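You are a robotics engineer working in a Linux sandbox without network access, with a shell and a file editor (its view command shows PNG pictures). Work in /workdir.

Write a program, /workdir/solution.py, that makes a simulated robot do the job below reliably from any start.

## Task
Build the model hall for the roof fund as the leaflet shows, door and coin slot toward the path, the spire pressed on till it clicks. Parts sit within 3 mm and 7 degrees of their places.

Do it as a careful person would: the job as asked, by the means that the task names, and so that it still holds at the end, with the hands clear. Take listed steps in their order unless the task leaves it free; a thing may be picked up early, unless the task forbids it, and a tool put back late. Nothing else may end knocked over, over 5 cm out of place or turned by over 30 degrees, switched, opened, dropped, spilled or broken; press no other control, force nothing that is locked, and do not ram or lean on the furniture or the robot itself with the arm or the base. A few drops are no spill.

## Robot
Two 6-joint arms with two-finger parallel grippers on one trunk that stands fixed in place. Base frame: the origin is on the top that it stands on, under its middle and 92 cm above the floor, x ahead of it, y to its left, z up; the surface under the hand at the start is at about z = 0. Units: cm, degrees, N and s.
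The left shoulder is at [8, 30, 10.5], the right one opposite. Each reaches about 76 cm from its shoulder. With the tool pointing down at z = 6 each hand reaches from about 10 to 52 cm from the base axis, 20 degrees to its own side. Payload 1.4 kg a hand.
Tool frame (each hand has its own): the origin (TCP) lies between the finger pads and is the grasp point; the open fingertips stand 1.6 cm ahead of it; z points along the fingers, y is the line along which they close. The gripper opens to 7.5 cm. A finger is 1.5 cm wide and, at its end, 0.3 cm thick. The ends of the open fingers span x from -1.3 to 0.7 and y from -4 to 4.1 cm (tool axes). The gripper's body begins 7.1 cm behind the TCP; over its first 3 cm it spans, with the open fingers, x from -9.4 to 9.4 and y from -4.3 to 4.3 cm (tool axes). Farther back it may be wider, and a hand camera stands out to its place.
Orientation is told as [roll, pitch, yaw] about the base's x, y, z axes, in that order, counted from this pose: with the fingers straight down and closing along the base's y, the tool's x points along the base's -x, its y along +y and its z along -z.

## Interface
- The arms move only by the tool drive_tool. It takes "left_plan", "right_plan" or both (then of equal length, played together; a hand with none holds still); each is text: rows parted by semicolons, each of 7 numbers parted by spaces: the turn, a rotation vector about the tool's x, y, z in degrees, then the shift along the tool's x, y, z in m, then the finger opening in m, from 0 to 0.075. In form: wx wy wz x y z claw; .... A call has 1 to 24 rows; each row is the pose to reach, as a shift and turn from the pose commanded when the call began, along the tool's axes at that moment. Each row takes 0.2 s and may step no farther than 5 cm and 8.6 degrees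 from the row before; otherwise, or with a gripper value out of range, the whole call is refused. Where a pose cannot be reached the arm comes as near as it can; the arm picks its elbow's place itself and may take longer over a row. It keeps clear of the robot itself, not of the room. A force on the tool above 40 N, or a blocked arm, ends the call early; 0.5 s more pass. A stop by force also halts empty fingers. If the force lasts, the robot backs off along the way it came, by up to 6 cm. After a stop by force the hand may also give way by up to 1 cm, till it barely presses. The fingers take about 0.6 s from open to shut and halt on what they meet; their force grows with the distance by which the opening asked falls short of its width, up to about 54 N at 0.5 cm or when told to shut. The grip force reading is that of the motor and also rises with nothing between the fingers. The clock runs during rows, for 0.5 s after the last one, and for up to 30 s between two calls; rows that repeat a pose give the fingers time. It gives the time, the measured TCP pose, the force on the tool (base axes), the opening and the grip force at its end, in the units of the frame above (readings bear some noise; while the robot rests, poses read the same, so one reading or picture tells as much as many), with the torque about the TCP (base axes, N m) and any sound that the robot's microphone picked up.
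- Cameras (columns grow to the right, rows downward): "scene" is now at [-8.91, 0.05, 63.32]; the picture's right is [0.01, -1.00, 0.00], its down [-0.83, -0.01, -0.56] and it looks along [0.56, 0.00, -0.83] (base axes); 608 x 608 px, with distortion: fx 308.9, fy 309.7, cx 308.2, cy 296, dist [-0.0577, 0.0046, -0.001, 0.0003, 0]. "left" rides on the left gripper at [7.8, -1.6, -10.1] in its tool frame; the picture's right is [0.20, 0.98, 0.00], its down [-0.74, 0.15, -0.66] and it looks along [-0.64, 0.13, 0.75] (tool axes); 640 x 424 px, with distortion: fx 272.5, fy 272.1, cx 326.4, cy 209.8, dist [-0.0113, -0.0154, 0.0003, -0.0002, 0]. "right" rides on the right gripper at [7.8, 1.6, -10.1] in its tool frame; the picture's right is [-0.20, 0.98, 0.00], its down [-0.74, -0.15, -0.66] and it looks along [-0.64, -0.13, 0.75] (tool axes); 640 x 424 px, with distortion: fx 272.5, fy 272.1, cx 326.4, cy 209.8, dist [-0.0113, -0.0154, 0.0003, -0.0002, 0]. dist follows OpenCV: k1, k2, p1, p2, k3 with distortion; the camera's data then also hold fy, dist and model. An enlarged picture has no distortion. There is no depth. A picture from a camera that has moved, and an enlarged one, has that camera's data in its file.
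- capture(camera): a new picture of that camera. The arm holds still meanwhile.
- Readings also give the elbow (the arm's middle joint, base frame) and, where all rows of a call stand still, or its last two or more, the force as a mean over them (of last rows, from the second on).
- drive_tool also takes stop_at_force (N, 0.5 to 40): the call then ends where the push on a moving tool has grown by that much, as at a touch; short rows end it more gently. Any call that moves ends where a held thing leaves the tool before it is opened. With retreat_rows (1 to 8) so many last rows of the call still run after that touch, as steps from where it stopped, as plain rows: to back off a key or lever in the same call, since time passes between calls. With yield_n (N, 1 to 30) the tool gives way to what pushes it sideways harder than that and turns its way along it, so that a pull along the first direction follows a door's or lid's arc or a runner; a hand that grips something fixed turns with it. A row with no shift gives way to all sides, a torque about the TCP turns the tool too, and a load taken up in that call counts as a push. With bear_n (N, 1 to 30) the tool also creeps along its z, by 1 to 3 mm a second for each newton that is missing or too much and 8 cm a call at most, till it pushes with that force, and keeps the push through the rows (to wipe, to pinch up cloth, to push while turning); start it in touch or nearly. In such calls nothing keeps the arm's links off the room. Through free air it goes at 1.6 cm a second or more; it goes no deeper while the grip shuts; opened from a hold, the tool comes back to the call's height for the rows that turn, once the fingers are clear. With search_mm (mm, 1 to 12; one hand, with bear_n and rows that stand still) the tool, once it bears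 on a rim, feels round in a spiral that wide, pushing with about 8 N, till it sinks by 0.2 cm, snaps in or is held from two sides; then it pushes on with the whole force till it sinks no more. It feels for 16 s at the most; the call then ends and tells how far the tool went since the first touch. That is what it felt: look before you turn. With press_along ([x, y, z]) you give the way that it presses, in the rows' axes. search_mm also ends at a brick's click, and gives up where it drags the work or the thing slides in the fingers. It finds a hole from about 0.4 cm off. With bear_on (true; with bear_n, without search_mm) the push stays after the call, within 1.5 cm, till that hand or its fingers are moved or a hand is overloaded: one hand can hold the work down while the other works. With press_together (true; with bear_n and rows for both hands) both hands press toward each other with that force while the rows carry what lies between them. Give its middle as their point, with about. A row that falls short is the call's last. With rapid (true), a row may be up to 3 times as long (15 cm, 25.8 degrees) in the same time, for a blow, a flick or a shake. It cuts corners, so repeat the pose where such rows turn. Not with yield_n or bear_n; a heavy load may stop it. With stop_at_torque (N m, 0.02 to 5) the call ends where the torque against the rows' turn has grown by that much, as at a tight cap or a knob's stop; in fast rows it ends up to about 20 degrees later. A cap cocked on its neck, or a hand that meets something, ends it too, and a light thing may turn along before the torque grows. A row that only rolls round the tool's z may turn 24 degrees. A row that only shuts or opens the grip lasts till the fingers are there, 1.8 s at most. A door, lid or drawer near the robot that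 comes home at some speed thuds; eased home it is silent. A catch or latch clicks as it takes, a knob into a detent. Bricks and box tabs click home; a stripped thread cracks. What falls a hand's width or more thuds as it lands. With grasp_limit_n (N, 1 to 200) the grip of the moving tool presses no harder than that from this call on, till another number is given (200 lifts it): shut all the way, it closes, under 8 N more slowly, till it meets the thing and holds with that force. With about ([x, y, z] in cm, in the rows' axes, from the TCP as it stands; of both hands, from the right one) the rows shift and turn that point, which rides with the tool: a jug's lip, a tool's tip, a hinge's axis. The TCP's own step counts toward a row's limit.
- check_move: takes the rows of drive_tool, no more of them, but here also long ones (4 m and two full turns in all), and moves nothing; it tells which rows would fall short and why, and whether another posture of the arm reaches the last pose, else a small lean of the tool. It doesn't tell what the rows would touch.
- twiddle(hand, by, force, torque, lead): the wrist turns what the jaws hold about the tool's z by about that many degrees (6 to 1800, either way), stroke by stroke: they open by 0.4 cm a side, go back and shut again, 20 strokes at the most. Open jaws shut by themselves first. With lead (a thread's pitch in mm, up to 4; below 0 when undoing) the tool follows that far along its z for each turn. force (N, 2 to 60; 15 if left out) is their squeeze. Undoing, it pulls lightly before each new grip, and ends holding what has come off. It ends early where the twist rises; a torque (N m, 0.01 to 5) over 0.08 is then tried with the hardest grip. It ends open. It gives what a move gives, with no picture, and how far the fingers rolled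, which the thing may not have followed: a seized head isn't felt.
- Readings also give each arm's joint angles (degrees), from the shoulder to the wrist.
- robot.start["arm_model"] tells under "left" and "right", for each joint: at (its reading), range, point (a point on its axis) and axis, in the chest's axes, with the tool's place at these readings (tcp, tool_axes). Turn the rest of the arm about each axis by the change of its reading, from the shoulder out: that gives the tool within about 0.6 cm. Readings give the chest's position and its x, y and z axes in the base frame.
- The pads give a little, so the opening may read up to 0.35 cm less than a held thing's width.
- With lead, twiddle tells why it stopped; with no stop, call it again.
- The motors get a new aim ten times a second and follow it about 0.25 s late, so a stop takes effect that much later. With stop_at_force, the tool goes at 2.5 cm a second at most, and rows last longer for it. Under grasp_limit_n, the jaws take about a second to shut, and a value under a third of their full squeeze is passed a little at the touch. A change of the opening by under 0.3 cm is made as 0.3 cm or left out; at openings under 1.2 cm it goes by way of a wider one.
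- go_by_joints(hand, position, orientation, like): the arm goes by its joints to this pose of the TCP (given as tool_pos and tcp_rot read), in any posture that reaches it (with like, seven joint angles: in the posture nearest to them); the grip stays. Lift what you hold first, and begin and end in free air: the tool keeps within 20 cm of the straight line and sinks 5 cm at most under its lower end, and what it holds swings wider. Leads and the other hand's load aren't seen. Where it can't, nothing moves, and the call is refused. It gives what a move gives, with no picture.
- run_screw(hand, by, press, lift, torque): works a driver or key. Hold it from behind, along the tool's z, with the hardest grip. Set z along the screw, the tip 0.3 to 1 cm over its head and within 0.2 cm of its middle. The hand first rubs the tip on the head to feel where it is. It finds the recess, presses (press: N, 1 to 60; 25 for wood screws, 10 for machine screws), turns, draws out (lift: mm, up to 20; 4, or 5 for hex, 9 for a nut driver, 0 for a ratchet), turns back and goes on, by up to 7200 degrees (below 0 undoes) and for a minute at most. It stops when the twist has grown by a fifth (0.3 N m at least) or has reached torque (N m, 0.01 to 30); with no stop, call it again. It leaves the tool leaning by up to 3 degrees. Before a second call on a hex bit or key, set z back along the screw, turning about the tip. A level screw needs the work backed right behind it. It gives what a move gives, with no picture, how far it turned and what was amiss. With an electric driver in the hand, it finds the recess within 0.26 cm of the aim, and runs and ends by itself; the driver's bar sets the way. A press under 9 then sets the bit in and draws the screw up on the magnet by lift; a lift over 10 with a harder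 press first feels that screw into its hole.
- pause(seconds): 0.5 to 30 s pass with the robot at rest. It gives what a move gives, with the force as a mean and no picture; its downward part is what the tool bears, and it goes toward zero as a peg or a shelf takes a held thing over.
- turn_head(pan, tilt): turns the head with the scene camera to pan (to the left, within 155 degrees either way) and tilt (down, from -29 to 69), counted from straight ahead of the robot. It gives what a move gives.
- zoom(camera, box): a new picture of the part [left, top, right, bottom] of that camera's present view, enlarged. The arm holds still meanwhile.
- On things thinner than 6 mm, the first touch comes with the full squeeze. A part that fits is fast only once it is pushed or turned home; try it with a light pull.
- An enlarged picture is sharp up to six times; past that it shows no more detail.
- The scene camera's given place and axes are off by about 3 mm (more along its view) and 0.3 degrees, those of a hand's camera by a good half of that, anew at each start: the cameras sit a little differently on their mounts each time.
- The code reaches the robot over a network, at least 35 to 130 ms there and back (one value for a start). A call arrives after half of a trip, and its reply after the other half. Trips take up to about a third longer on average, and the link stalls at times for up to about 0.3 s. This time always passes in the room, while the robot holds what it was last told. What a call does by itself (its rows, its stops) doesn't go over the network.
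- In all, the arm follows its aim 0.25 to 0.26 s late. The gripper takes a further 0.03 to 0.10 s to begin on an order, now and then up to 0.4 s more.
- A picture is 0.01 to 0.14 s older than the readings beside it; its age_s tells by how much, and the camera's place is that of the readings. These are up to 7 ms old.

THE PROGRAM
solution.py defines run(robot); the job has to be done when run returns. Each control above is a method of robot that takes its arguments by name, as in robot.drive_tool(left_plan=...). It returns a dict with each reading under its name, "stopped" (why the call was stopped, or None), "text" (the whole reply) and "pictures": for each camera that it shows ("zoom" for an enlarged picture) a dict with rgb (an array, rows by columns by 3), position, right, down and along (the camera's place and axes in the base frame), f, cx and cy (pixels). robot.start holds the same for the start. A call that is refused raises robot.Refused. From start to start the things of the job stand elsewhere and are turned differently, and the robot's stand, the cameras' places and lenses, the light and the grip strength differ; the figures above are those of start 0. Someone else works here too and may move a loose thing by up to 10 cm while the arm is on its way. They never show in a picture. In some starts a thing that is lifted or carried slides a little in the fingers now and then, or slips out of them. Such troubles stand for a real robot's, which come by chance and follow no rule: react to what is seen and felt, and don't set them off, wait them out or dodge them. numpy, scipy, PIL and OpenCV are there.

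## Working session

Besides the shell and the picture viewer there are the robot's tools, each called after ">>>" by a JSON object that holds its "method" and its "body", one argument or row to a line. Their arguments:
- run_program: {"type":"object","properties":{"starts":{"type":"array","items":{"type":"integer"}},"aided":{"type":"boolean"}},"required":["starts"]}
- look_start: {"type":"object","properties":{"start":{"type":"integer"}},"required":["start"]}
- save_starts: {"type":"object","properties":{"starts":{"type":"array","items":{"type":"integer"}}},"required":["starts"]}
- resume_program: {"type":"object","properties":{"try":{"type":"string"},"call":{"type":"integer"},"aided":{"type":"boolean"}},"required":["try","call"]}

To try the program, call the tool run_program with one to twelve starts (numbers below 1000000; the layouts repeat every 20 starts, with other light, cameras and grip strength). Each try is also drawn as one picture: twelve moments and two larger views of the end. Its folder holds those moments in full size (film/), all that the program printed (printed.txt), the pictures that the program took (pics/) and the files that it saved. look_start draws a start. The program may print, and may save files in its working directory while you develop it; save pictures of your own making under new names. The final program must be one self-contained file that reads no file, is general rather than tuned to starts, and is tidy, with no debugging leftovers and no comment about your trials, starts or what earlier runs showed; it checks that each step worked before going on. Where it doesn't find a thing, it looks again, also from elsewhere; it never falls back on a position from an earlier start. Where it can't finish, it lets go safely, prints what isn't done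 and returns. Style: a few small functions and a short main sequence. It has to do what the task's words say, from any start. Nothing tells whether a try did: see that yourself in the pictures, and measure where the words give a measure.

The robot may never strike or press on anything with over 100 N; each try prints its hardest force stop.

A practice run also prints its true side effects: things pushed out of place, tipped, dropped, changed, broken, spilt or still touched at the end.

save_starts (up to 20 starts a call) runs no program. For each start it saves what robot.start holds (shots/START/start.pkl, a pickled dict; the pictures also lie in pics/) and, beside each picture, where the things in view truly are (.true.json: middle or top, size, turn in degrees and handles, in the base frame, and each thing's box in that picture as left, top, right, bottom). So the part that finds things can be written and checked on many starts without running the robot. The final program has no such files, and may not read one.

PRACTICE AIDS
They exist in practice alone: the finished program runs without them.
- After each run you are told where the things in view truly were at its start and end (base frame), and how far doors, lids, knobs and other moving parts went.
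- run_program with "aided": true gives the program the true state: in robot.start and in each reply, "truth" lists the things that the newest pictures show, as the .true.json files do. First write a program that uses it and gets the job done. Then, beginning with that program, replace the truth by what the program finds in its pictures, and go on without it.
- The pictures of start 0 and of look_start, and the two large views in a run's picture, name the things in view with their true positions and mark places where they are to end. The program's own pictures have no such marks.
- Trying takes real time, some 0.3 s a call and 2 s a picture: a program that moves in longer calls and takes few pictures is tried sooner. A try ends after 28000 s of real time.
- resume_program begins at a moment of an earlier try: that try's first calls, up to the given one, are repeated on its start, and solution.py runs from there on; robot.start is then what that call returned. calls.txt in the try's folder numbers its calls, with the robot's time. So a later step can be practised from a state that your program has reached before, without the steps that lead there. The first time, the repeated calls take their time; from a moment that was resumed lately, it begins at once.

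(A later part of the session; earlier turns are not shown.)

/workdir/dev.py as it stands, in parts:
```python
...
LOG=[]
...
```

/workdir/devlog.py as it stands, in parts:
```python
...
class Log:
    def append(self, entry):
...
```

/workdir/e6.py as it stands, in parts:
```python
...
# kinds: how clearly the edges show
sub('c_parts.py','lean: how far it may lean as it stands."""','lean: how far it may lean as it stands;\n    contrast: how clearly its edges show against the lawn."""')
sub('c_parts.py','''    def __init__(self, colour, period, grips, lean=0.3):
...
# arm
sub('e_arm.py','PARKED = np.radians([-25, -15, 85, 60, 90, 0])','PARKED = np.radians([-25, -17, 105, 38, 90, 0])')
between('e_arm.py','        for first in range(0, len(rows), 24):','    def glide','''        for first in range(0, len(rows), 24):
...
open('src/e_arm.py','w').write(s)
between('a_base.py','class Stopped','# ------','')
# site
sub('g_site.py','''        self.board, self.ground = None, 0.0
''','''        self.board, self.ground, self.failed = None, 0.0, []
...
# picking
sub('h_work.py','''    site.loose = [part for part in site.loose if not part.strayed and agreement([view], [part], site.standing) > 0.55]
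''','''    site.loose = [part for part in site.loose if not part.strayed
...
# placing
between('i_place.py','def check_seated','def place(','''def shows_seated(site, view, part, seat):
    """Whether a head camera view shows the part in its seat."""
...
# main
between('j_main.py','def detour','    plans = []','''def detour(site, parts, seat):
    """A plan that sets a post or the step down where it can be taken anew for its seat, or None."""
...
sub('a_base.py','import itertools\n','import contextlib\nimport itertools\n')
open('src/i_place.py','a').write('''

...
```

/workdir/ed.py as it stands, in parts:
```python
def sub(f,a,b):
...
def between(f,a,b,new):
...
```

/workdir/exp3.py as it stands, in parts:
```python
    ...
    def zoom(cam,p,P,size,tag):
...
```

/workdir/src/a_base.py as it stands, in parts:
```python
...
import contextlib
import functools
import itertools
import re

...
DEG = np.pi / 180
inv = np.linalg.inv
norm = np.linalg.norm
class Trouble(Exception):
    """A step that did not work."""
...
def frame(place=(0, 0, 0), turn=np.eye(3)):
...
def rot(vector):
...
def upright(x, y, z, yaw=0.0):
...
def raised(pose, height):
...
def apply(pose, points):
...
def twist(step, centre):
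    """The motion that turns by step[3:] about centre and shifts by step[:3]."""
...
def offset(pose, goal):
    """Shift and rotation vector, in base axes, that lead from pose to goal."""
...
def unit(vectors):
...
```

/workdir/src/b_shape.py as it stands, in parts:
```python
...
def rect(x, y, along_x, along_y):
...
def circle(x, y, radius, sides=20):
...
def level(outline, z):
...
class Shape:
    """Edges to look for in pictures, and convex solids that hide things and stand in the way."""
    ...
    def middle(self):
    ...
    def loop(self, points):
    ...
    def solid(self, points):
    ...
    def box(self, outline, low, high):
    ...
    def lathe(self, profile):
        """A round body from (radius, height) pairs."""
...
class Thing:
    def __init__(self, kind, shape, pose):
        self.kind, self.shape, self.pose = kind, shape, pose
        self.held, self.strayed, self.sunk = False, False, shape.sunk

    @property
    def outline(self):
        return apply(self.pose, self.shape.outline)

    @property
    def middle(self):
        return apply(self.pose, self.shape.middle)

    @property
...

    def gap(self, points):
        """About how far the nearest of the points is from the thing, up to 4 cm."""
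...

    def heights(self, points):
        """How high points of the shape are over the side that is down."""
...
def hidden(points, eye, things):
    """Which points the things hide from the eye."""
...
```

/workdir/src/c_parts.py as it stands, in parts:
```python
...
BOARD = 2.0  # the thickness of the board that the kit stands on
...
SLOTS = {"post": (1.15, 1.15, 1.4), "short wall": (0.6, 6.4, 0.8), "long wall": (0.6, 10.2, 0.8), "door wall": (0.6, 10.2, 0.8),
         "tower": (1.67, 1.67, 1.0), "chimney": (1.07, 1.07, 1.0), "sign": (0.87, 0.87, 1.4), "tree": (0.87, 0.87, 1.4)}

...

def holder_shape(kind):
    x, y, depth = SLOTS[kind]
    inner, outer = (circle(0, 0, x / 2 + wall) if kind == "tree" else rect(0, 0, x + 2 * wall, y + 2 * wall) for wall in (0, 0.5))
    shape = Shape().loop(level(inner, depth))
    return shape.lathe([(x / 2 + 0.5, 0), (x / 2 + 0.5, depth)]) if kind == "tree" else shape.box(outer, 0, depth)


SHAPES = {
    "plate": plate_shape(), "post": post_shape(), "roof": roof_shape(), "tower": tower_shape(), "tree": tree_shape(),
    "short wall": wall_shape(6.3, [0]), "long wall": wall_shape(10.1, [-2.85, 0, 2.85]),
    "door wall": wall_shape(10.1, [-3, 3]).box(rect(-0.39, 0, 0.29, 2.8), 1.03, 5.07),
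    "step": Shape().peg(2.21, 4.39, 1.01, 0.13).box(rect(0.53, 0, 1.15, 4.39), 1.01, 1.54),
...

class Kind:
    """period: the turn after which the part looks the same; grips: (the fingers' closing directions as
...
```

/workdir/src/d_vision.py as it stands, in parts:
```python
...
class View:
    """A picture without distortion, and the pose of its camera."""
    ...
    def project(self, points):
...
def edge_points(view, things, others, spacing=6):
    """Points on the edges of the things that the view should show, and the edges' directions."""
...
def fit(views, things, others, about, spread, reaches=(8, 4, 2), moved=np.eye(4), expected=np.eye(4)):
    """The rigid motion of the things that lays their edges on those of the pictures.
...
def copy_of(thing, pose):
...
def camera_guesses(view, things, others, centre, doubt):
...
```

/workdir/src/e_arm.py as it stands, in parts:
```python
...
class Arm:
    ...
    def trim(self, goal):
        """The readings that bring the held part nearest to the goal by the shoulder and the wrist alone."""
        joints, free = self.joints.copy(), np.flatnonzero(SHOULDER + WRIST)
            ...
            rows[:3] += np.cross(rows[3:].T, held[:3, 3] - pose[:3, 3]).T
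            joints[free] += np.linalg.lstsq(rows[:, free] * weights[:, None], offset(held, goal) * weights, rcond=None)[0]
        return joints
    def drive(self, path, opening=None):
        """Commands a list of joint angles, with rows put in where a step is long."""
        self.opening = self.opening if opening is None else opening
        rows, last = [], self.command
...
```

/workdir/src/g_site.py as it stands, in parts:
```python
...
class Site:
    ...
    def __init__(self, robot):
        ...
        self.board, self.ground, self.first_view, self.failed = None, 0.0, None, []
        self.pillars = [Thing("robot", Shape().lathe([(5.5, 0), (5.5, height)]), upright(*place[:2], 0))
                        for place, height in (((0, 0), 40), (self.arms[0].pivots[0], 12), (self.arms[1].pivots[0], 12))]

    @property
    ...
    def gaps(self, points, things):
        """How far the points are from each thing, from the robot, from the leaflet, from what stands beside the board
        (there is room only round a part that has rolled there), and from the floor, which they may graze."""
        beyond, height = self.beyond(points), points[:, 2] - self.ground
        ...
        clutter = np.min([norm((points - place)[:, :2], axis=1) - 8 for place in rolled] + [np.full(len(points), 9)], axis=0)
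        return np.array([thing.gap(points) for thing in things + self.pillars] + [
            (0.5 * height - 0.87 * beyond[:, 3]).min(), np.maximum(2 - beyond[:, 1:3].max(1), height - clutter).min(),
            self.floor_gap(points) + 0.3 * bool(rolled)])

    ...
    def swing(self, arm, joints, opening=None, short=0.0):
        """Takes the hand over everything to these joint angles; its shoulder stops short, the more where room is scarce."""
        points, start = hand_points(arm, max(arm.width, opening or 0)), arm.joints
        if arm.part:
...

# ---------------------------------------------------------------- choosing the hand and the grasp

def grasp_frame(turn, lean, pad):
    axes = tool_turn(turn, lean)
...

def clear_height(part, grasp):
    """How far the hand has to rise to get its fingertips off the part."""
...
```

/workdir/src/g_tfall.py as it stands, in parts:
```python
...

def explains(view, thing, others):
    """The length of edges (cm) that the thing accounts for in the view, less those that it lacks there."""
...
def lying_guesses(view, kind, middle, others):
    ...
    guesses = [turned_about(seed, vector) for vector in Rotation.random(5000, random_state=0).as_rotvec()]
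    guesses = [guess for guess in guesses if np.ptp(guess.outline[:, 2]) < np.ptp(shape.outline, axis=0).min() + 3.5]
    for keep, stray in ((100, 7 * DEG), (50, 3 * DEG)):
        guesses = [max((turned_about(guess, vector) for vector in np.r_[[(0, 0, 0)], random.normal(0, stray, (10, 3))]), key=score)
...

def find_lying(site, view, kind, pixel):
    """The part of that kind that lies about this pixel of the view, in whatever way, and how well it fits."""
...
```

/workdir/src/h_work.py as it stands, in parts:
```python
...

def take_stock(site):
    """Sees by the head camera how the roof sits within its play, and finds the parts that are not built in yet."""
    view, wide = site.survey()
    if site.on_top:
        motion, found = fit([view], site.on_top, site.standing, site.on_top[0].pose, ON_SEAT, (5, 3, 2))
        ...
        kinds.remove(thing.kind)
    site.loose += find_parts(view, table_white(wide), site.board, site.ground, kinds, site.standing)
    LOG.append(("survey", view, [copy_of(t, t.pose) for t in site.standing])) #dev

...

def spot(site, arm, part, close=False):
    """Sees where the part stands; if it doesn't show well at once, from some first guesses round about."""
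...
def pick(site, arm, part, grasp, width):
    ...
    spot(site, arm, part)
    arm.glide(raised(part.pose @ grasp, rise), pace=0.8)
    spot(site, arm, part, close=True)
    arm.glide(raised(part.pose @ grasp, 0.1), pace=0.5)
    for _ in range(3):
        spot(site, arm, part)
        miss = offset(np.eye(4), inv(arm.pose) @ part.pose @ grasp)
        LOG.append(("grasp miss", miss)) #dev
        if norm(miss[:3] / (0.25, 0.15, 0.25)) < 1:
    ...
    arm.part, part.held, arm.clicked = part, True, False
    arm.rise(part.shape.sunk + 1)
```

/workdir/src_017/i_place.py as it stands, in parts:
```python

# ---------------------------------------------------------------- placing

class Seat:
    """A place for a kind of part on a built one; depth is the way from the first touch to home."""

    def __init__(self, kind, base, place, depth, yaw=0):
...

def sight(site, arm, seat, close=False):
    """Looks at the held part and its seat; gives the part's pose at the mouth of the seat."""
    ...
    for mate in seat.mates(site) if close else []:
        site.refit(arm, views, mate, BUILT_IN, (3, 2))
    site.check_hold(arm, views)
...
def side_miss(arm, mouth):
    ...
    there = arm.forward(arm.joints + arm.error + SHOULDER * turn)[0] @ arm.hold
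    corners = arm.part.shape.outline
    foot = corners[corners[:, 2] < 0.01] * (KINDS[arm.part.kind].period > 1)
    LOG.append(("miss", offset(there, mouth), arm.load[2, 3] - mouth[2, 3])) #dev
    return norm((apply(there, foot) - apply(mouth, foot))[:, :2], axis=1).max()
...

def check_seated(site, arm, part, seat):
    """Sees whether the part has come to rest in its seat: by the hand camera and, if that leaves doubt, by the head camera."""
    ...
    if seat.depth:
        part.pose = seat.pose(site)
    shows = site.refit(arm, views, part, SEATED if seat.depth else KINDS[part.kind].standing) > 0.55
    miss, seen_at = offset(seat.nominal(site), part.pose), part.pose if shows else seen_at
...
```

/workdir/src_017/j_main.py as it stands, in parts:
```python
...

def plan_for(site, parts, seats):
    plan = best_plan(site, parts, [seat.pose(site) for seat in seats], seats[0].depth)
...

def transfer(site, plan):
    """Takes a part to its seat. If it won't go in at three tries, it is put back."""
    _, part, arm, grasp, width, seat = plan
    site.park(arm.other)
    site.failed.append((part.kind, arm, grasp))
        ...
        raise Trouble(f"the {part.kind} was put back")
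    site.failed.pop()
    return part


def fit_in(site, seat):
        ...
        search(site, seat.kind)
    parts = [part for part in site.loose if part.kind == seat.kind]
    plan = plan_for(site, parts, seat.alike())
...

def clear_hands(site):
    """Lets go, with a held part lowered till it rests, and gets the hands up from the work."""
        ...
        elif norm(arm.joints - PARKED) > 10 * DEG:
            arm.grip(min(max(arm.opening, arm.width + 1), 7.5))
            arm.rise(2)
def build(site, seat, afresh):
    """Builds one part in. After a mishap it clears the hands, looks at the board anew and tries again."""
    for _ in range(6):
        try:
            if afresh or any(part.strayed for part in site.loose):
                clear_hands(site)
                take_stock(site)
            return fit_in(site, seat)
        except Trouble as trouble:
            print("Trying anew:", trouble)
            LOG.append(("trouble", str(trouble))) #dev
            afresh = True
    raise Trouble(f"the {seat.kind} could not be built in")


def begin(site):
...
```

View /workdir/pics/m.png

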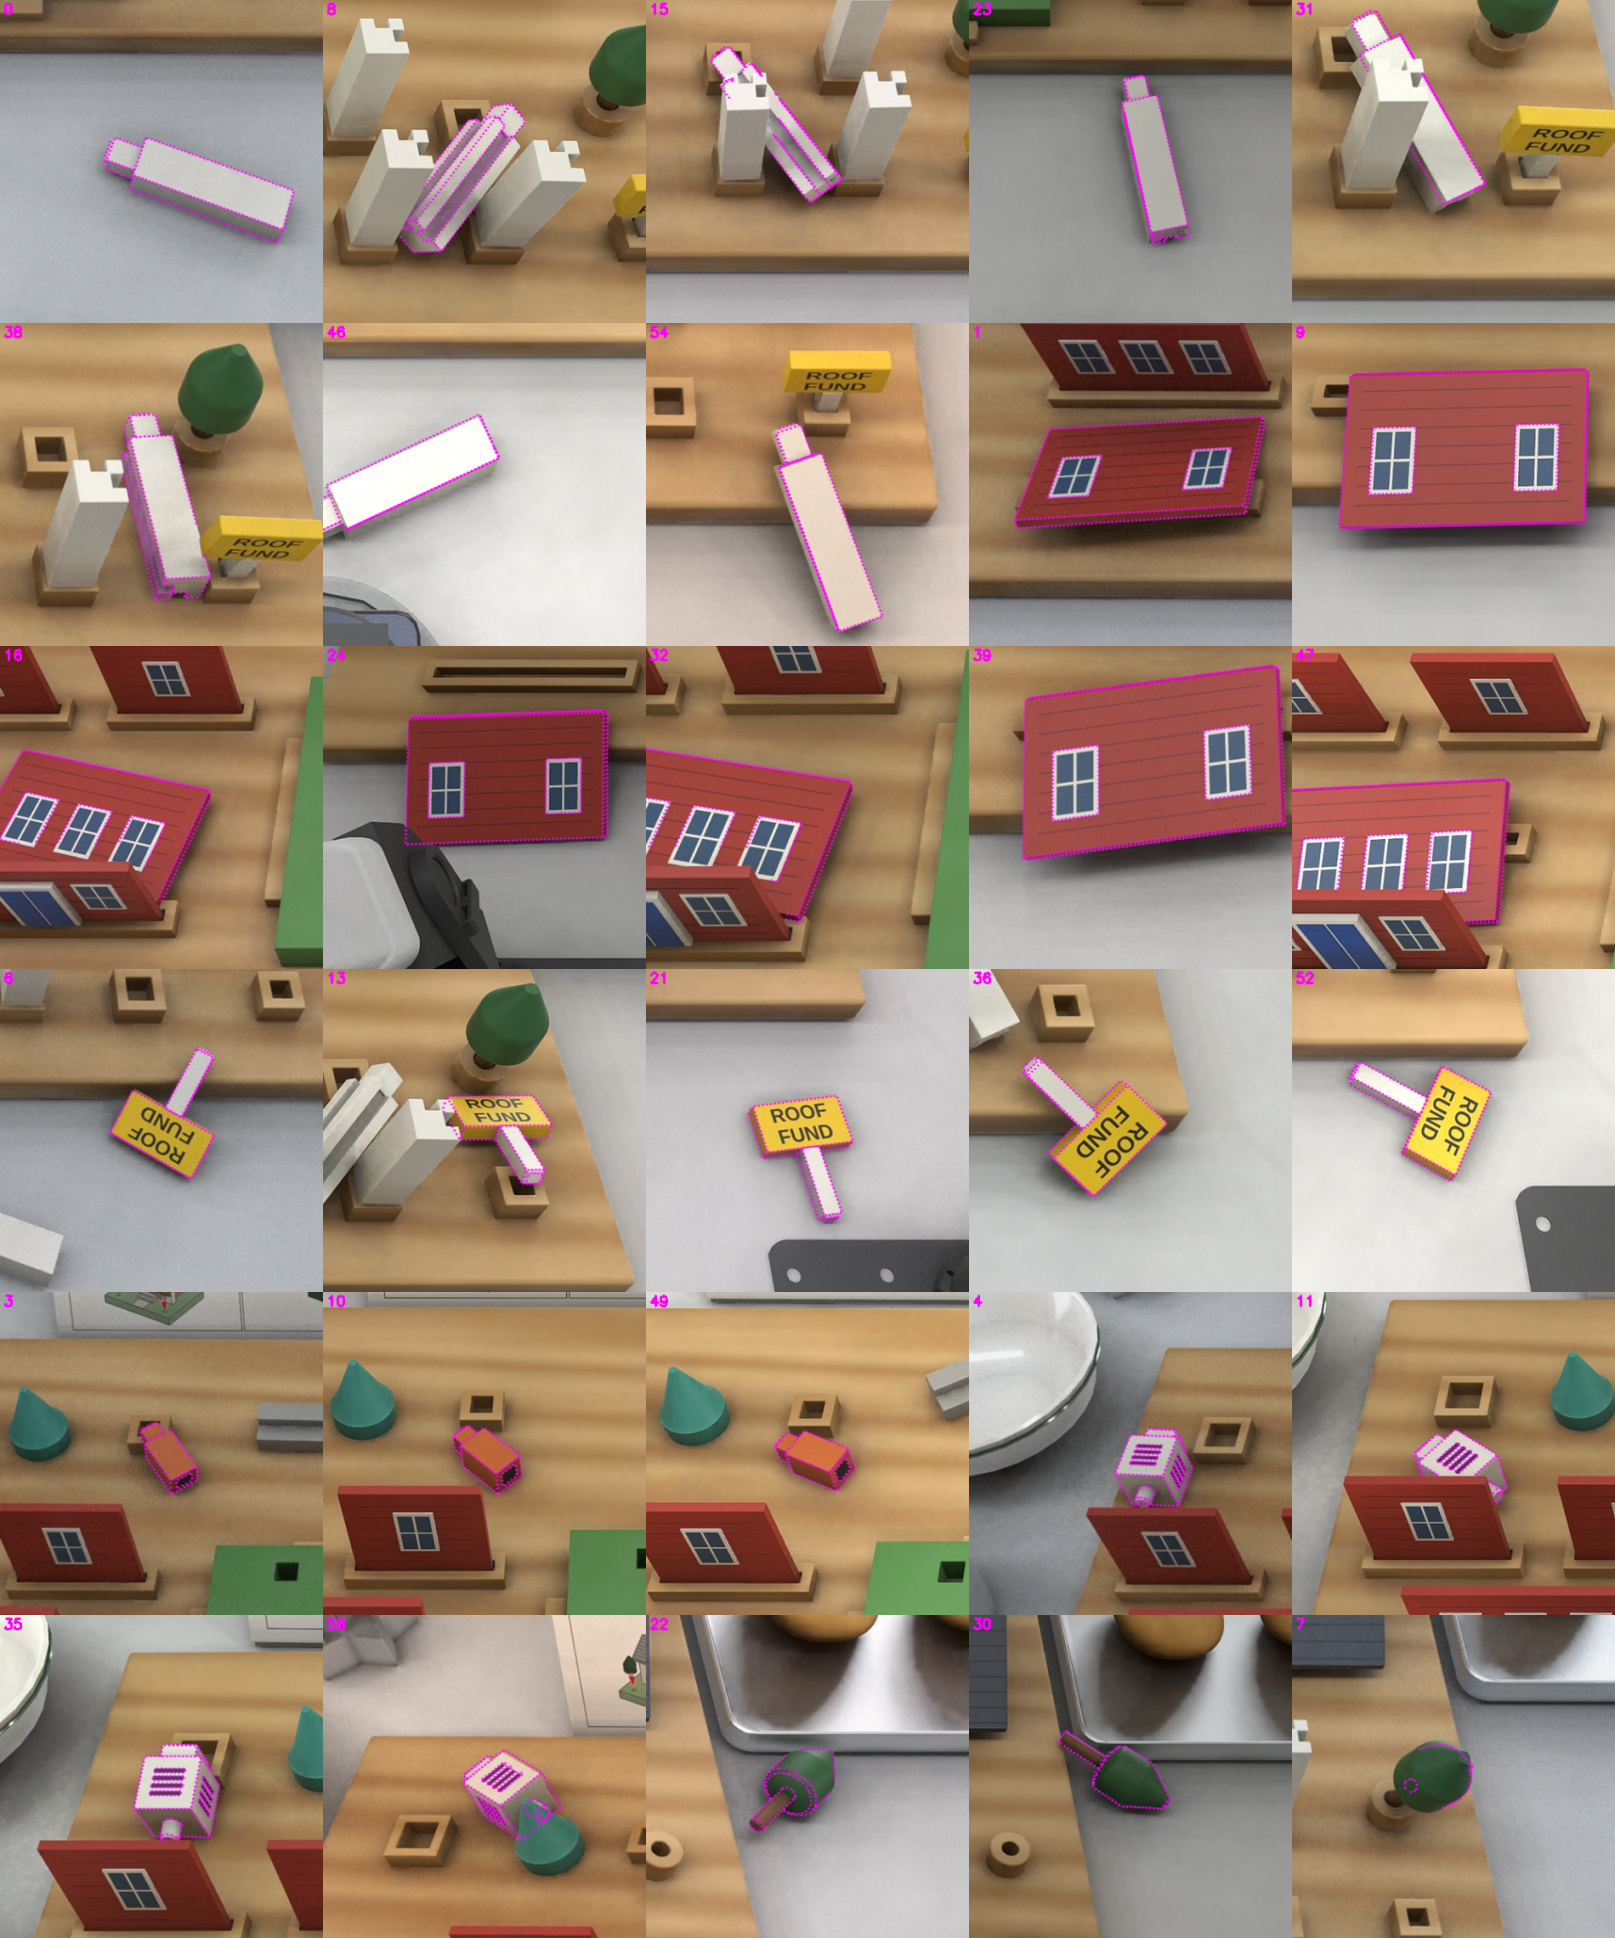

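```bash
cd /workdir && python3 - <<'E'
from ed import *
import os
sub('a_base.py','import functools\n','import functools\nimport heapq\n')
sub('b_shape.py','self.held, self.strayed, self.sunk = False, False, shape.sunk','self.held, self.strayed, self.fell, self.sunk = False, False, False, shape.sunk')
sub('b_shape.py','''    def gap(self''','''    @property
    def foot(self):
        """The corners of the shape on the side that is down."""
        return self.shape.outline[self.heights(self.shape.outline) < 0.01]

    def gap(self''')
between('c_parts.py','def holder_shape','SHAPES = {','''def holder_shape(kind):
    x, y, depth = SLOTS[kind]
    shape = Shape()
    for side in (-1, 1):
        for outline in (rect(side * (x / 2 + 0.25), 0, 0.5, y + 1), rect(0, side * (y / 2 + 0.25), x + 1, 0.5)):
            shape.solid(level(outline, 0) + level(outline, depth))
    inner, outer = (circle(0, 0, x / 2 + rim) if kind == "tree" else rect(0, 0, x + 2 * rim, y + 2 * rim) for rim in (0, 0.5))
    return shape.loop(level(inner, depth)).loop(level(outer, depth)).loop(level(outer, 0))


''')
sub('c_parts.py','"tree": (0.87, 0.87, 1.4)}','"tree": (0.87, 0.87, 1.4),\n         "plate": (16.7, 19.5, 0.8)}')
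between('c_parts.py','class Kind:',None,'''def grips(turns, width, pad, tip=0):
    """Ways to hold a part: the fingers close along its y, turned about z and then tipped about x; pad is the middle of their pads."""
    return [(rot((tip * DEG, 0, 0)) @ rot((0, 0, (turn + half) * DEG)), width, np.array(pad)) for turn in turns for half in (0, 180)]


def edge_grips(reach):
    """Ways to hold a wall by its upper and lower edge, that far from its middle."""
    return grips([0], 6.5, (0, -reach, 3.25), 90) + grips([0], 6.5, (0, reach, 3.25), -90)


class Kind:
    """period: the turn after which the part looks the same; spare: further grips for when it has fallen over;
    lean: how far it may lean as it stands; contrast: how clearly its edges show against the lawn."""

    def __init__(self, colour, period, usual=(), spare=(), lean=0.3, contrast=1.0):
        self.colour, self.period, self.usual, self.spare, self.contrast = colour, period, list(usual), list(spare), contrast
        self.standing = np.array([0.5, 0.5, 0.02, 0.3 * DEG, lean * DEG, 10 * DEG])


ROUND, SQUARE = range(0, 180, 30), (0, 90)
KINDS = {
    "plate": Kind("lawn", 360),
    "holder": Kind("wood", 180),
    "roof": Kind("slate", 360, grips([90], 3.4, (0, 0, 5.3)) + grips([0], 3.4, (0, 0, 6.1))),
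    "long wall": Kind("red", 180, grips([90], 0.5, (0, 0, 5.4)), edge_grips(0) + edge_grips(3.3), lean=2),
    "door wall": Kind("red blue", 360, grips([90], 0.8, (-0.14, 0, 5.0)), edge_grips(0) + edge_grips(3.3), lean=3),
    "short wall": Kind("red", 180, grips([90], 0.5, (0, 0, 5.4)), edge_grips(1.5) + grips([0], 6.3, (0, 0, 4.7)), lean=2),
    "post": Kind("white", 360, grips(SQUARE, 1.8, (0, 0, 5.6)), grips(SQUARE, 1.8, (0, 0, 3)) + grips(SQUARE, 1.8, (0, 0, 7.2))),
    "tower": Kind("white", 90, grips(SQUARE, 2.6, (0, 0, 2.8))),
    "step": Kind("grey", 360, grips([0], 4.4, (-0.15, 0, 1.85)) + grips([90], 2.2, (0, 0, 1.45)), grips([0], 4.4, (0.3, 0, 1))),
    "chimney": Kind("orange", 90, grips(SQUARE, 1.6, (0, 0, 2.8))),
    "spire": Kind("teal", 1, grips(ROUND, 3.2, (0, 0, 1.3))),
    "tree": Kind("leaf", 1, grips(ROUND, 3.0, (0, 0, 4.5)), contrast=0.55),
    "sign": Kind("yellow", 360, grips([0], 4.0, (0, 0, 4.5)) + grips([90], 0.8, (0, 0, 4.5)))}
''')
sub('e_arm.py','''        for _ in range(3):
            pose, rows = self.forward(joints + self.error)
            held = pose @ self.hold
''','''        foot = frame(self.part.foot.mean(0))
        for _ in range(3):
            pose, rows = self.forward(joints + self.error)
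            held = pose @ self.hold @ foot
''')
sub('e_arm.py','offset(held, goal) * weights','offset(held, goal @ foot) * weights')
sub('e_arm.py','bring the held part nearest','bring the held part\'s foot nearest')
sub('e_arm.py','self.opening = self.opening if opening is None else opening','self.opening = self.opening if opening is None else min(opening, 7.5)')
sub('g_site.py','''        self.pillars = [Thing("robot", Shape().lathe([(5.5, 0), (5.5, height)]), upright(*place[:2], 0))
                        for place, height in (((0, 0), 40), (self.arms[0].pivots[0], 12), (self.arms[1].pivots[0], 12))]
''','''        self.mounts = Thing("robot", Shape().box(circle(0, 0, 5.5), 0, 40), np.eye(4))
        for x, y, _ in (arm.pivots[0] for arm in self.arms):
            self.mounts.shape.box(circle(x, y, 5), 0, 10).box(rect(x, y, 7.5, 20), 0, 0.7)
''')
sub('g_site.py','things + self.pillars]','things + [self.mounts]]')
sub('g_site.py',' + 0.3 * bool(rolled)])','])')
sub('g_site.py','and from the floor, which they may graze.','and from the floor.')
s=open('src/g_site.py').read(); s=s[:s.index('\n\n# ---------------------------------------------------------------- choosing the hand')]; open('src/g_site.py','w').write(s)

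# ---- seats move to their own file, with the planner
s=open('src/i_place.py').read()
open('src/i_place.py','w').write('\n\n# ---------------------------------------------------------------- placing\n\n'+s[s.index('def sight('):])
open('src/g_uplan.py','w').write('''

# ---------------------------------------------------------------- seats, and the choice of hand and grasp

class Seat:
    """A place for a kind of part on its base, which is a holder or the kind of a built part.
    depth is the way from the first touch to home, and tip the part's pose there if it doesn't stand upright."""

    def __init__(self, kind, base, place, depth, yaw=0, tip=np.eye(4)):
        self.kind, self.base, self.place, self.depth, self.yaw, self.tip = kind, base, place, depth, yaw, tip
        self.in_grooves, self.in_holder = kind.endswith("wall") and depth > 3, isinstance(base, Thing)

    def turned(self, angle):
        return Seat(self.kind, self.base, self.place, self.depth, self.yaw + angle, self.tip)

    def alike(self):
        return [self.turned(angle) for angle in range(0, 360, max(KINDS[self.kind].period, 30))]

    def nominal(self, site):
        base = self.base if self.in_holder else next(thing for thing in site.built if thing.kind == self.base)
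        return base.pose @ upright(*self.place, self.yaw) @ self.tip

    def mates(self, site):
        """The things that guide the part, but for the plate."""
        if self.in_grooves:
            posts = [thing for thing in site.built if thing.kind == "post"]
            return sorted(posts, key=lambda post: norm(post.pose[:2, 3] - self.nominal(site)[:2, 3]))[:2]
        return [self.base] if self.in_holder else [thing for thing in site.built[1:] if thing.kind == self.base]

    def marks(self, site):
        """The parts to go by: those on the roof for a seat up there, else those below it."""
        if self.kind == "roof" or self.in_holder:
            return site.marks()
        return [thing for thing in site.built if (thing in site.on_top) == (self.base != "plate")]

    def pose(self, site):
        pose = self.nominal(site)
        if self.in_grooves:
            one, other = (apply(inv(pose) @ post.pose, (0, 0, 8)) for post in self.mates(site))
            pose = pose @ upright(*(one + other)[:2] / 2, 0, -(one[0] - other[0]) / (one[1] - other[1]) / DEG)
        return pose


def present_seat(site, part):
    """The place where a loose part is, as a seat to put it back in."""
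    return Seat(part.kind, "plate", (0, 0, 0), part.sunk, tip=inv(site.plate.pose) @ part.pose)


def resting(shape, turn):
    """The pose of a shape that is turned so and rests on the origin."""
    lowest = (shape.outline @ turn[2]).min()
    return frame(-np.r_[(turn @ shape.middle)[:2], lowest], turn)


def holder_seats(site, part):
    """The ways in which the part goes into the empty holders; a wall also goes in on its end."""
    tips = [np.eye(4)] + [resting(part.shape, rot((side * 90 * DEG, 0, 0))) for side in (-1, 1) if part.kind.endswith("wall")]
    seats = []
    for holder, tip, yaw in itertools.product(site.holders, tips, (0, 90, 180, 270)):
        foot = apply(upright(0, 0, 0, yaw) @ tip, copy_of(part, tip).foot)
        empty = all(other.gap(holder.middle[None]) > 0.5 for other in site.standing if other is not part)
        slot = SLOTS[holder.holds]
        if empty and holder.holds.split()[-1] == part.kind.split()[-1] and (np.ptp(foot, axis=0) < slot).all():
            seats.append(Seat(part.kind, holder, (0, 0, 0), slot[2], yaw, tip))
    return seats


def free_places(site, part):
    """Some places, on the plate, on the board or before it, where there is room to lay the part down."""
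    others, places = [thing for thing in site.standing if thing is not part], []
    radius = norm(np.ptp(part.shape.outline, axis=0)) / 2 + 0.3
    low, high = site.board.min(0) - (12, 0), site.board.max(0)
    for x, y, z in itertools.product(np.arange(low[0], high[0], 1.5), np.arange(low[1], high[1], 1.5), site.ground + np.array([-BOARD, 0, 2])):
        disc = np.array(level([(x, y)] + circle(x, y, radius / 2, 8) + circle(x, y, radius, 16), z))
        if site.gaps(disc + (0, 0, 0.3), others).min() > 0.25 and all(site.gaps(point[None], [site.plate])[[0, -1]].min() < 0.1 for point in disc):
            places.append((site.gaps(disc + (0, 0, 4.5), others).sum(), disc[0]))
    chosen = []
    for _, place in sorted(places, key=lambda one: -one[0]):
        chosen += [place] if all(norm(place - other) > 10 for other in chosen) else []
    return chosen


def stops(site, part, seat):
    """Where the part may be set down on the way to its seat, to be taken anew, as (toll, seat)."""
    near = [seat.turned(angle) for angle in (90, 180, 270) if part.kind in ("post", "sign")]
    near += [Seat("step", "plate", (-6.2, 0, 2), 0, yaw) for yaw in (0, 90, -90) if part.kind == "step"]
    far = holder_seats(site, part)
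    if part.fallen and not part.sunk:
        tips = [resting(part.shape, laid_flat(part).pose[:3, :3])] + [np.eye(4)] * (not part.shape.sunk)
        far += [Seat(part.kind, "plate", apply(inv(site.plate.pose), place), 0, yaw, tip)
                for place in free_places(site, part) for tip in tips for yaw in range(0, 360, 30)]
    return [(7, stop) for stop in near] + [(10, stop) for stop in far]


def grasps(part):
    """The tool's poses on the part, with the widths; where the part would have to lie, the fingertips keep off its underside."""
    kind, found = KINDS[part.kind], []
    lying = [side * lean for lean in range(44, 135, 5) for side in (-1, 1)]
    for ways, leans in ((kind.usual, range(-24, 49, 4)), ((kind.usual + kind.spare) * part.fell, lying)):
        for (axes, width, pad), lean in itertools.product(ways, leans):
            turn, under = axes @ tool_turn(0, lean), axes[:, 0] * np.sign(lean) * (leans is lying)
            grasp = frame(pad - 0.7 * turn[:, 2], turn)
            too_deep = (apply(grasp, [(0.62, 0, 1.7), (-0.6, 0, 1.7)]) @ under).max() - (part.shape.outline @ under).max() + 0.05
            found.append((frame(-under * max(too_deep, 0)) @ grasp, width))
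    return found


def clear_height(part, place, grasp):
    """How far the hand has to rise to get its fingertips off the part at this place."""
    return apply(place, part.shape.outline)[:, 2].max() - apply(place @ grasp, (0, 0, 1.7))[2] + 0.6


def lean_costs(places, grasp_frames):
    """How awkward the tool's lean is, for each place of the part and each grasp."""
    x, y, z = np.einsum("pi,gij->jpg", np.array(places)[:, 2, :3], np.array(grasp_frames)[:, :3, :3])
    lean, tilt = np.arctan2(-x, -z) / DEG, np.arcsin(np.clip(y, -1, 1)) / DEG
    return np.where((np.abs(lean - 10) < 60) & (np.abs(tilt) < 40), ((lean - 12) ** 2 + tilt ** 2) / 1250, np.inf)


def stance_cost(site, arm, part, place, depth, grasp, opening):
    """How awkward it is to hold the part at this place and rise from it; infinite where it can't be done."""
    pose, others = place @ grasp, [thing for thing in site.standing if thing is not part]
    rise, margin = max(clear_height(part, place, grasp), depth + 1), np.inf
    for height in (0, rise):
        joints = arm.posture(raised(pose, height))
        margin = -1 if joints is None else min(margin, arm.margin(joints), joints[2] / DEG - 28)
        if margin < 4 or norm(((pose @ arm.mount)[:3, 3] - arm.pivots[1])[:2]) < 9:
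            return np.inf
    hand = hand_points(arm, min(opening, 7.5))
    fingers, body = (np.vstack([apply(raised(pose, height), points) for height in np.linspace(0, rise, 4)])
                     for points in (hand[hand[:, 2] > -6.7], hand[hand[:, 2] <= -6.7]))
    gaps = site.gaps(fingers, others)
    gaps[-1] += 0.3 * part.fell  # the fingertips may graze the floor
    gaps = np.minimum(gaps, site.gaps(body, others) - 0.8)
    if gaps.min() < 0.05:
        return np.inf
    unseen = hidden(apply(raised(place, 1), part.shape.outline), (raised(pose, 1) @ arm.mount)[:3, 3], others).mean()
    return np.exp(-gaps / 0.6).sum() + 2 / margin + 4 * unseen + norm(pose[:2, 3] - arm.pivots[0, :2]) / 60


def cheapest_way(site, part, seat, limit):
    """The cost and the first move (part, arm, grasp, width, seat) of the part's cheapest way to its seat, or None if over the limit.

    The search goes from seats to grasps and from grasps to seats; a stance is weighed in full only when its turn has come."""
    tolls, seats = zip((0, present_seat(site, part)), *[(0, goal) for goal in seat.alike()], *stops(site, part, seat))
    holds = [(arm, grasp, width) for arm in site.arms for grasp, width in grasps(part)]
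    places = [one.pose(site) for one in seats]
    least = lean_costs(places, [hold[1] for hold in holds])
    doubts = [sum(np.exp(-norm(offset(tried, grasp)[3:]) / (10 * DEG)) for kind, hand, tried in site.failed if (kind, hand) == (part.kind, arm))
              for arm, grasp, _ in holds]
    queue, done = [(0.0, True, False, 0, 0, ())], set()
    while queue and queue[0][0] < limit:
        cost, weighed, taking, n, k, first = heapq.heappop(queue)
        arm, grasp, width = holds[k]
        if (taking, k if taking else n) in done:
            continue
        if not weighed:
            cost += stance_cost(site, arm, part, places[n], seats[n].depth, grasp, width + (1.6 if taking else 1)) - 0.6
            heapq.heappush(queue, (cost, True, taking, n, k, first))
            continue
        if first and not taking and not tolls[n]:
            return cost, (part, *holds[first[1]], seats[first[0]])
        done.add((taking, k if taking else n))
        for n, k in [(m, k) for m in range(len(seats))] if taking else [(n, j) for j in range(len(holds))]:
            more = 0.6 + least[n, k] + (tolls[n] if taking else doubts[k])
            if more < limit:
                heapq.heappush(queue, (cost + more, False, not taking, n, k, first or (n, k) * taking))
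    return None


def best_move(site, seat):
    """The next move on the cheapest way of any fitting part to the seat; ways with stops are looked for only if need be."""
    parts = [part for part in site.loose if part.kind == seat.kind]
    for limit in (10, 20, 100):
        move = None
        for part in parts:
            limit, move = cheapest_way(site, part, seat, limit) or (limit, move)
        if move:
            LOG.append(("plan", limit, (seat.kind, move[1].side) + move[2:4] + (move[4].pose(site),))) #dev
            return move
    raise Trouble(f"no way was found to bring the {seat.kind} to its place")
''')
between('j_main.py','def plan_for','def transfer','')
sub('j_main.py','''def transfer(site, plan):
    """Takes a part to its seat. If it won't go in at three tries, it is put back."""
    _, part, arm, grasp, width, seat = plan
''','''def transfer(site, part, arm, grasp, width, seat):
    """Takes a part to a seat. If it won't go in at three tries, it is put back."""
''')
sub('j_main.py','''    site.failed.pop()
    return part
''','''    site.failed.pop()
''')
between('j_main.py','    parts = [part for part in site.loose if part.kind == seat.kind]','def clear_hands','''    for _ in range(6):
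        part, *way, goal = best_move(site, seat)
        transfer(site, part, *way, goal)
        if goal.place == seat.place and (goal.yaw - seat.yaw) % KINDS[seat.kind].period == 0:
            if part.fell:
                check_facing(site, part)
            site.loose.remove(part)
            site.built.append(part)
            return
    raise Trouble(f"the {seat.kind} did not get to its place")


''')
sub('g_uplan.py','Seat(part.kind, "plate", apply(inv(site.plate.pose), place), 0, yaw, tip)','Seat(part.kind, "plate", tuple(apply(inv(site.plate.pose), place)), 0, yaw, tip)')
sub('j_main.py','''    take_stock(site)
    for arm in site.arms:
        site.calibrate''','''    take_stock(site)
    site.holders = [Holder(part) for part in site.standing if part.kind in SLOTS]
    for arm in site.arms:
        site.calibrate''')
sub('j_main.py','arm.grip(min(max(arm.opening, arm.width + 1), 7.5))','arm.grip(max(arm.opening, arm.width + 1))')
sub('c_parts.py','SHAPES = {','''class Holder(Thing):
    """The holder that a part stands in."""

    def __init__(self, part):
        super().__init__("holder", holder_shape(part.kind), upright(*part.pose[:3, 3], np.arctan2(*part.pose[1::-1, 0]) / DEG))
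        self.holds = part.kind


SHAPES = {''')

# ---- fallen parts
between('g_tfall.py','def find_lying',None,'''def likeliest(site, view, guesses):
    """The guess that accounts best for the view and lies lowest."""
    others = [other for other in site.standing + site.holders if other.kind != guesses[0].kind or norm(other.middle - guesses[0].middle) > 0.1]
    facing = lambda thing: thing.kind in ("door wall", "sign") and front_shows(view, thing)
    return max(guesses, key=lambda thing: explains(view, thing, others) + 5 * facing(thing) - 2 * thing.middle[2])


def spins(part):
    """The poses in which the part fills the same room."""
    return [turned_about(part, (0, 0, spin * DEG)) for spin in range(0, KINDS[part.kind].period, 90 if part.kind == "post" else 180)]


def find_lying(site, view, kind, pixel):
    """The part of that kind that lies about this pixel of the view, in whatever way, or None."""
    others = site.standing + site.holders

    def settled(thing):
        for reaches in ((8, 5), (5, 3), (3, 2)):
            lay_down(site, view, thing)
            thing.pose = fit([view], [thing], others, frame(thing.middle), ANY_WAY, reaches)[0] @ thing.pose
        lay_down(site, view, thing)
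        return thing

    best = likeliest(site, view, [settled(guess) for guess in lying_guesses(view, kind, on_plane(view, pixel, site.ground), site.standing)])
    alike = spins(best) + spins(laid_flat(best)) + spins(turned_about(best, (0, np.pi, 0)))
    best = likeliest(site, view, [settled(guess) for guess in alike])
    if KINDS[kind].period == 1:
        best = turned_about(best, (0, 0, np.arctan2(best.pose[2, 1], best.pose[2, 0])))
    best.fell = True
    LOG.append(("lying", kind, view, [copy_of(t, t.pose) for t in [best] + site.standing], agreement([view], [best], others))) #dev
    return best if agreement([view], [best], others) > 0.6 * KINDS[kind].contrast ** 0.5 else None


def find_fallen(site, wide, kind):
    """Looks closely at the places where the head camera shows the part's colour and did not at first."""
    rim = site.board + 18 * np.sign(site.board - site.board.mean(0))
    mask = colour_mask(wide, table_white(wide), KINDS[kind].colour) * outline_mask(wide, [level(rim, site.ground)])
    mask *= norm(wide.image - site.first_view.image, axis=2) > 22
    for thing in site.standing[1:]:
        mask *= 1 - cv2.dilate(silhouette(wide, thing), np.ones((3, 3), np.uint8))
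    for spot in colour_spots(mask, 3.5 * np.sort(np.ptp(SHAPES[kind].outline, axis=0))[1:].prod() ** 0.5, 3):
        x, y = np.clip(spot - 50, 0, wide.size - 101).astype(int).tolist()
        view = View(site.robot.zoom(camera="scene", box=[x, y, x + 100, y + 100])["pictures"]["zoom"])
        view.pose = wide.pose
        part = find_lying(site, view, kind, view.project(on_plane(wide, spot, site.ground)))
        if part:
            return part
    return None
''')
sub('g_tfall.py','''def explains''','''def laid_flat(thing):
    """A copy of the thing that lies squarely on the side that is down."""
    up = thing.pose[2, :3]
    axis = np.where(np.abs(up) == np.abs(up).max(), np.sign(up), 0)
    return turned_about(thing, unit(np.cross(axis, up)) * np.arccos(min(axis @ up, 1)))


def explains''')
sub('g_tfall.py','''    guesses = [guess for guess in guesses if np.ptp(guess.outline[:, 2]) < np.ptp(shape.outline, axis=0).min() + 3.5]
''','''    low = np.ptp(shape.outline, axis=0).min() + 3.5
    guesses[1200:] = [guess for guess in guesses[1200:] if np.ptp(guess.outline[:, 2]) < low]
''')
sub('h_work.py','''    site.loose += find_parts(view, table_white(wide), site.board, site.ground, kinds, site.standing)
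''','''    found = find_parts(view, table_white(wide), site.board, site.ground, kinds, site.standing)
    doubtful = [part for part in found if site.holders and agreement([view], [part], site.standing + found) < 0.75 * KINDS[part.kind].contrast]
    for part in found:
        if part not in doubtful:
            site.loose.append(part)
            kinds.remove(part.kind)
    for kind in kinds if site.holders else []:
        part = find_fallen(site, wide, kind) or next((part for part in doubtful if part.kind == kind and part not in site.loose), None)
        site.loose += [part] if part else []
''')
between('h_work.py','def spot(','    arm.glide(raised(part.pose @ grasp, rise), pace=0.8)','''def see(site, arm, views, part):
    """Sees where a loose part is; if it doesn't show well at once, from some first guesses round about."""
    spread = ANY_WAY if part.fallen else KINDS[part.kind].standing * (1, 1, 1, 1, 1, 0.2)
    found = site.refit(arm, views, part, spread, (5, 3, 2))
    if found < 0.7:
        guesses = [frame(shift) for shift in level([(0, 0)] + circle(0, 0, 0.3, 6) + circle(0, 0, 0.8, 8), 0)]
        if part.fallen and len(edge_points(views[0], [part], site.in_view(arm))[0]) > 25:
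            guesses += camera_guesses(views[0], [part], site.in_view(arm), part.middle, np.diag(2 * ANY_WAY ** 2))
        found = site.refit(arm, views, part, spread, (5, 3, 2), guesses)
    return found > 0.55 * KINDS[part.kind].contrast ** (0.5 * part.fallen)


def spot(site, arm, part, close=False):
    part.strayed = not see(site, arm, site.look(arm, part.outline if close else None), part)
    if part.strayed:
        raise Trouble(f"the {part.kind} is not where it was")


def pick(site, arm, part, grasp, width):
    rise = clear_height(part, part.pose, grasp)
    site.approach(arm, raised(part.pose @ grasp, rise), width + 1.6)
    spot(site, arm, part)
''')
sub('h_work.py','arm.rise(part.shape.sunk + 1)','arm.rise(part.sunk + 1)')
sub('g_site.py','max(arm.width, opening or 0))','min(max(arm.width, opening or 0), 7.5))')
sub('i_place.py','''        site.refit(arm, views, mate, BUILT_IN, (3, 2))''','''        site.refit(arm, views, mate, *((ON_SEAT, (6, 4, 2)) if seat.in_holder else (BUILT_IN, (3, 2))))''')
sub('i_place.py','''    corners = arm.part.shape.outline
    foot = corners[corners[:, 2] < 0.01] * (KINDS[arm.part.kind].period > 1)
''','''    foot = arm.part.foot * (KINDS[arm.part.kind].period > 1)
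''')
sub('i_place.py','clear_height(part, grasp)','clear_height(part, part.pose, grasp)')
between('i_place.py','def check_seated','    part.pose = seat.pose(site)\n    if arm.clicked','''def check_facing(site, part):
    """Sees whether a part that had fallen stands the right way round."""
    guesses = spins(part)
    best = likeliest(site, site.survey()[0], guesses)
    if best is not guesses[0]:
        part.pose = best.pose
        raise Trouble(f"the {part.kind} faces the wrong way")


def check_seated(site, arm, part, seat):
    """Sees whether the part has come to rest in its seat: by the hand camera and, if that leaves doubt, by the head camera."""
    views, seen_at = site.look(arm, part.outline, seat.marks(site), needed=False), part.pose
    part.sunk = part.shape.sunk if seat.depth else 0
    if seat.in_holder or not seat.depth:
        part.strayed = not see(site, arm, views, part)
        if part.strayed:
            raise Trouble(f"the {part.kind} did not stay where it was put")
        return
    part.pose = seat.pose(site)
    shows = site.refit(arm, views, part, SEATED) > 0.55
    miss, seen_at = offset(seat.nominal(site), part.pose), part.pose if shows else seen_at
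    LOG.append(("placed " + seat.kind, LOG.last[3], miss)) #dev
''')
E
cat > tplan.py <<'E'
from dev import *
import dev
def layout(off,rng=None):
    class R: start=pickle.load(open('shots/0/start.pkl','rb'))
    S=Site(R); S.ground=2; S.board=np.array([[19.9,36.6],[19.9,-26.1],[53.4,-26.1],[53.4,36.6]])+off
    mk=lambda k,x,y:Thing(k,SHAPES[k],upright(x+off[0],y+off[1],2))
    S.plate=mk('plate',29.3,5.2); S.built=[S.plate]
    S.loose=[mk(*a) for a in [('post',23.8,-9.8),('post',23.8,-15.3),('post',29.3,-9.8),('post',29.3,-15.3),('door wall',23.8,25.2),('long wall',29.8,25.2),('short wall',35.8,21.2),('short wall',35.8,30.7),('roof',44.3,-15.3),('tower',45.8,31.2),('chimney',45.8,19.2),('step',45.8,11.2),('sign',23.8,-21.8),('tree',30.3,-21.8),('spire',45.8,25.2)]]
    S.holders=[Holder(p) for p in S.standing if p.kind in SLOTS]
    if rng is not None:
        for a in S.arms:
            a.fault=rng.normal(0,1,18)*FAULTS; a.tool_fault,a.room_fault=(twist(s,np.zeros(3)) for s in a.fault[6:].reshape(2,6))
    return S
T=[time.time()]
def fake(S,p,a,g,w,seat):
    ang=lambda P:(np.arctan2(-P[0,1],P[1,1])/DEG).round(); lean=lambda P:np.arctan2(-P[2,0],-P[2,2])/DEG; P=seat.pose(S)
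    print('   %-10s %.1f %s w%.1f lean %.0f->%.0f yaw %.0f->%.0f to'%(p.kind,LOG[-1][1],a.side[0],w,lean(p.pose@g),lean(P@g),ang(p.pose@g),ang(P@g)),'holder' if seat.in_holder else 'd%.1f'%seat.depth,apply(P,p.shape.middle).round(),'%.0fs'%(time.time()-T[0]),flush=True)
    p.pose=P; p.sunk=p.shape.sunk if seat.depth else 0; T[0]=time.time()
dev.transfer=fake; dev.check_facing=lambda *a:None
if __name__=='__main__':
  for off in eval(sys.argv[1]):
    S=layout(np.array(off[:2]),np.random.default_rng(off[2]) if len(off)>2 else None); print(off)
    for seat in LEAFLET[slice(*map(int,sys.argv[2:] or [15]))]:
        try: fit_in(S,seat)
        except Trouble as e: print('   !!!!',e)
E
export OMP_NUM_THREADS=1 OPENBLAS_NUM_THREADS=1
timeout 570 python3 tplan.py "[(0,-10),(-5,10)]" > o1.txt 2>&1 & timeout 570 python3 tplan.py "[(0,0)]"; wait; cat o1.txt
```

```text
(0, 0)
   post       12.8 r w1.8 lean 16->16 yaw 90->-0 to d1.4 [35. -0.  7.] 10s
   post       3.3 r w1.8 lean 16->16 yaw 90->-0 to d1.4 [35. -0.  7.] 3s
   post       2.7 l w1.8 lean 20->20 yaw -0->-90 to d1.4 [35. 11.  7.] 2s
   post       2.3 r w1.8 lean 12->12 yaw -0->90 to d1.4 [28. -0.  7.] 1s
   post       2.5 r w1.8 lean 16->16 yaw 90->90 to d1.4 [28. 11.  7.] 1s
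   short wall 3.3 l w0.5 lean 16->16 yaw -90->-0 to d6.6 [32. 11.  7.] 1s
   short wall 4.9 l w0.5 lean 20->20 yaw 90->-0 to d6.6 [32. -0.  7.] 0s
   long wall  3.2 l w0.5 lean 20->20 yaw -90->-90 to d6.6 [35.  5.  7.] 0s
   door wall  2.3 l w0.8 lean 12->12 yaw -90->-90 to d6.6 [28.  5.  7.] 0s
   step       15.8 l w2.2 lean 8->8 yaw -90->-90 to d0.0 [23.  5.  5.] 3s
   step       5.3 l w4.4 lean 44->44 yaw -0->-0 to d0.5 [26.  5.  4.] 1s
   roof       2.4 r w3.4 lean 28->28 yaw -0->-0 to d0.8 [32.  5. 13.] 1s
   chimney    2.8 l w1.6 lean 24->24 yaw -0->-90 to d1.0 [34.  0. 16.] 1s
   tower      2.9 l w2.6 lean 24->24 yaw 90->-0 to d1.0 [32.  5. 18.] 1s
   spire      3.4 l w3.2 lean 28->28 yaw -0->-60 to d1.0 [32.  5. 21.] 3s
   sign       5.1 r w4.0 lean 28->28 yaw -0->-0 to d1.5 [24. -1.  5.] 1s
   tree       3.4 r w3.0 lean 36->36 yaw -30->-0 to d1.5 [24. 12.  6.] 4s
(0, -10)
   post       2.4 r w1.8 lean 8->8 yaw -90->90 to d1.4 [ 35. -10.   7.] 2s
   post       2.4 r w1.8 lean 16->16 yaw 90->-0 to d1.4 [35.  1.  7.] 2s
   post       2.0 r w1.8 lean 16->16 yaw -0->90 to d1.4 [ 28. -10.   7.] 1s
   post       2.2 r w1.8 lean 16->16 yaw -0->-0 to d1.4 [28.  1.  7.] 1s
   short wall 3.7 l w0.5 lean 16->16 yaw -90->-0 to d6.6 [32.  1.  7.] 1s
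   short wall 5.5 r w0.5 lean 24->24 yaw 90->0 to d6.6 [ 32. -10.   7.] 0s
   long wall  3.6 l w0.5 lean 24->24 yaw -90->-90 to d6.6 [35. -5.  7.] 0s
   door wall  2.8 l w0.8 lean 16->16 yaw -90->-90 to d6.6 [28. -5.  7.] 0s
   step       16.4 l w2.2 lean 12->12 yaw -90->-90 to d0.0 [23. -5.  5.] 3s
   step       5.3 r w4.4 lean 40->40 yaw -0->-0 to d0.5 [26. -5.  4.] 1s
   roof       1.7 r w3.4 lean 20->20 yaw -0->-0 to d0.8 [32. -5. 13.] 1s
   chimney    3.6 r w1.6 lean 36->36 yaw 90->-0 to d1.0 [ 34. -10.  16.] 1s
   tower      3.2 l w2.6 lean 32->32 yaw -0->-90 to d1.0 [32. -5. 18.] 1s
   spire      3.8 l w3.2 lean 32->32 yaw -30->-60 to d1.0 [32. -5. 21.] 3s
   sign       6.2 r w0.8 lean 20->20 yaw 90->90 to d1.5 [ 24. -11.   5.] 1s
   tree       3.2 r w3.0 lean 36->36 yaw -60->-0 to d1.5 [24.  2.  6.] 5s
(-5, 10)
   post       2.5 l w1.8 lean 8->8 yaw 180->-0 to d1.4 [30. 10.  7.] 2s
   post       2.3 l w1.8 lean 12->12 yaw -0->-90 to d1.4 [30. 21.  7.] 2s
   post       2.3 l w1.8 lean 12->12 yaw -90->-0 to d1.4 [23. 10.  7.] 1s
   post       2.2 l w1.8 lean 16->16 yaw -90->-90 to d1.4 [23. 21.  7.] 1s
   short wall 3.0 l w0.5 lean 16->16 yaw 90->0 to d6.6 [27. 21.  7.] 1s
   short wall 3.1 l w0.5 lean 16->16 yaw -90->-0 to d6.6 [27. 10.  7.] 0s
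   long wall  2.8 l w0.5 lean 16->16 yaw 90->-90 to d6.6 [30. 15.  7.] 0s
   door wall  2.5 l w0.8 lean 8->8 yaw -90->-90 to d6.6 [23. 15.  7.] 0s
   step       15.1 l w2.2 lean 8->8 yaw -90->-90 to d0.0 [18. 15.  5.] 4s
   step       4.9 l w4.4 lean 44->44 yaw -0->-0 to d0.5 [21. 15.  4.] 1s
   roof       1.8 l w3.4 lean 20->20 yaw -0->-0 to d0.8 [27. 15. 13.] 0s
   chimney    2.3 l w1.6 lean 20->20 yaw -0->-0 to d1.0 [29. 10. 16.] 1s
   tower      2.4 l w2.6 lean 24->24 yaw 90->-0 to d1.0 [27. 15. 18.] 1s
   spire      3.1 l w3.2 lean 24->24 yaw -0->-30 to d1.0 [27. 15. 21.] 3s
   sign       4.4 r w4.0 lean -8->-8 yaw 180->180 to d1.5 [19.  9.  5.] 1s
   tree       3.2 l w3.0 lean 36->36 yaw -90->-0 to d1.5 [19. 22.  6.] 5s
```

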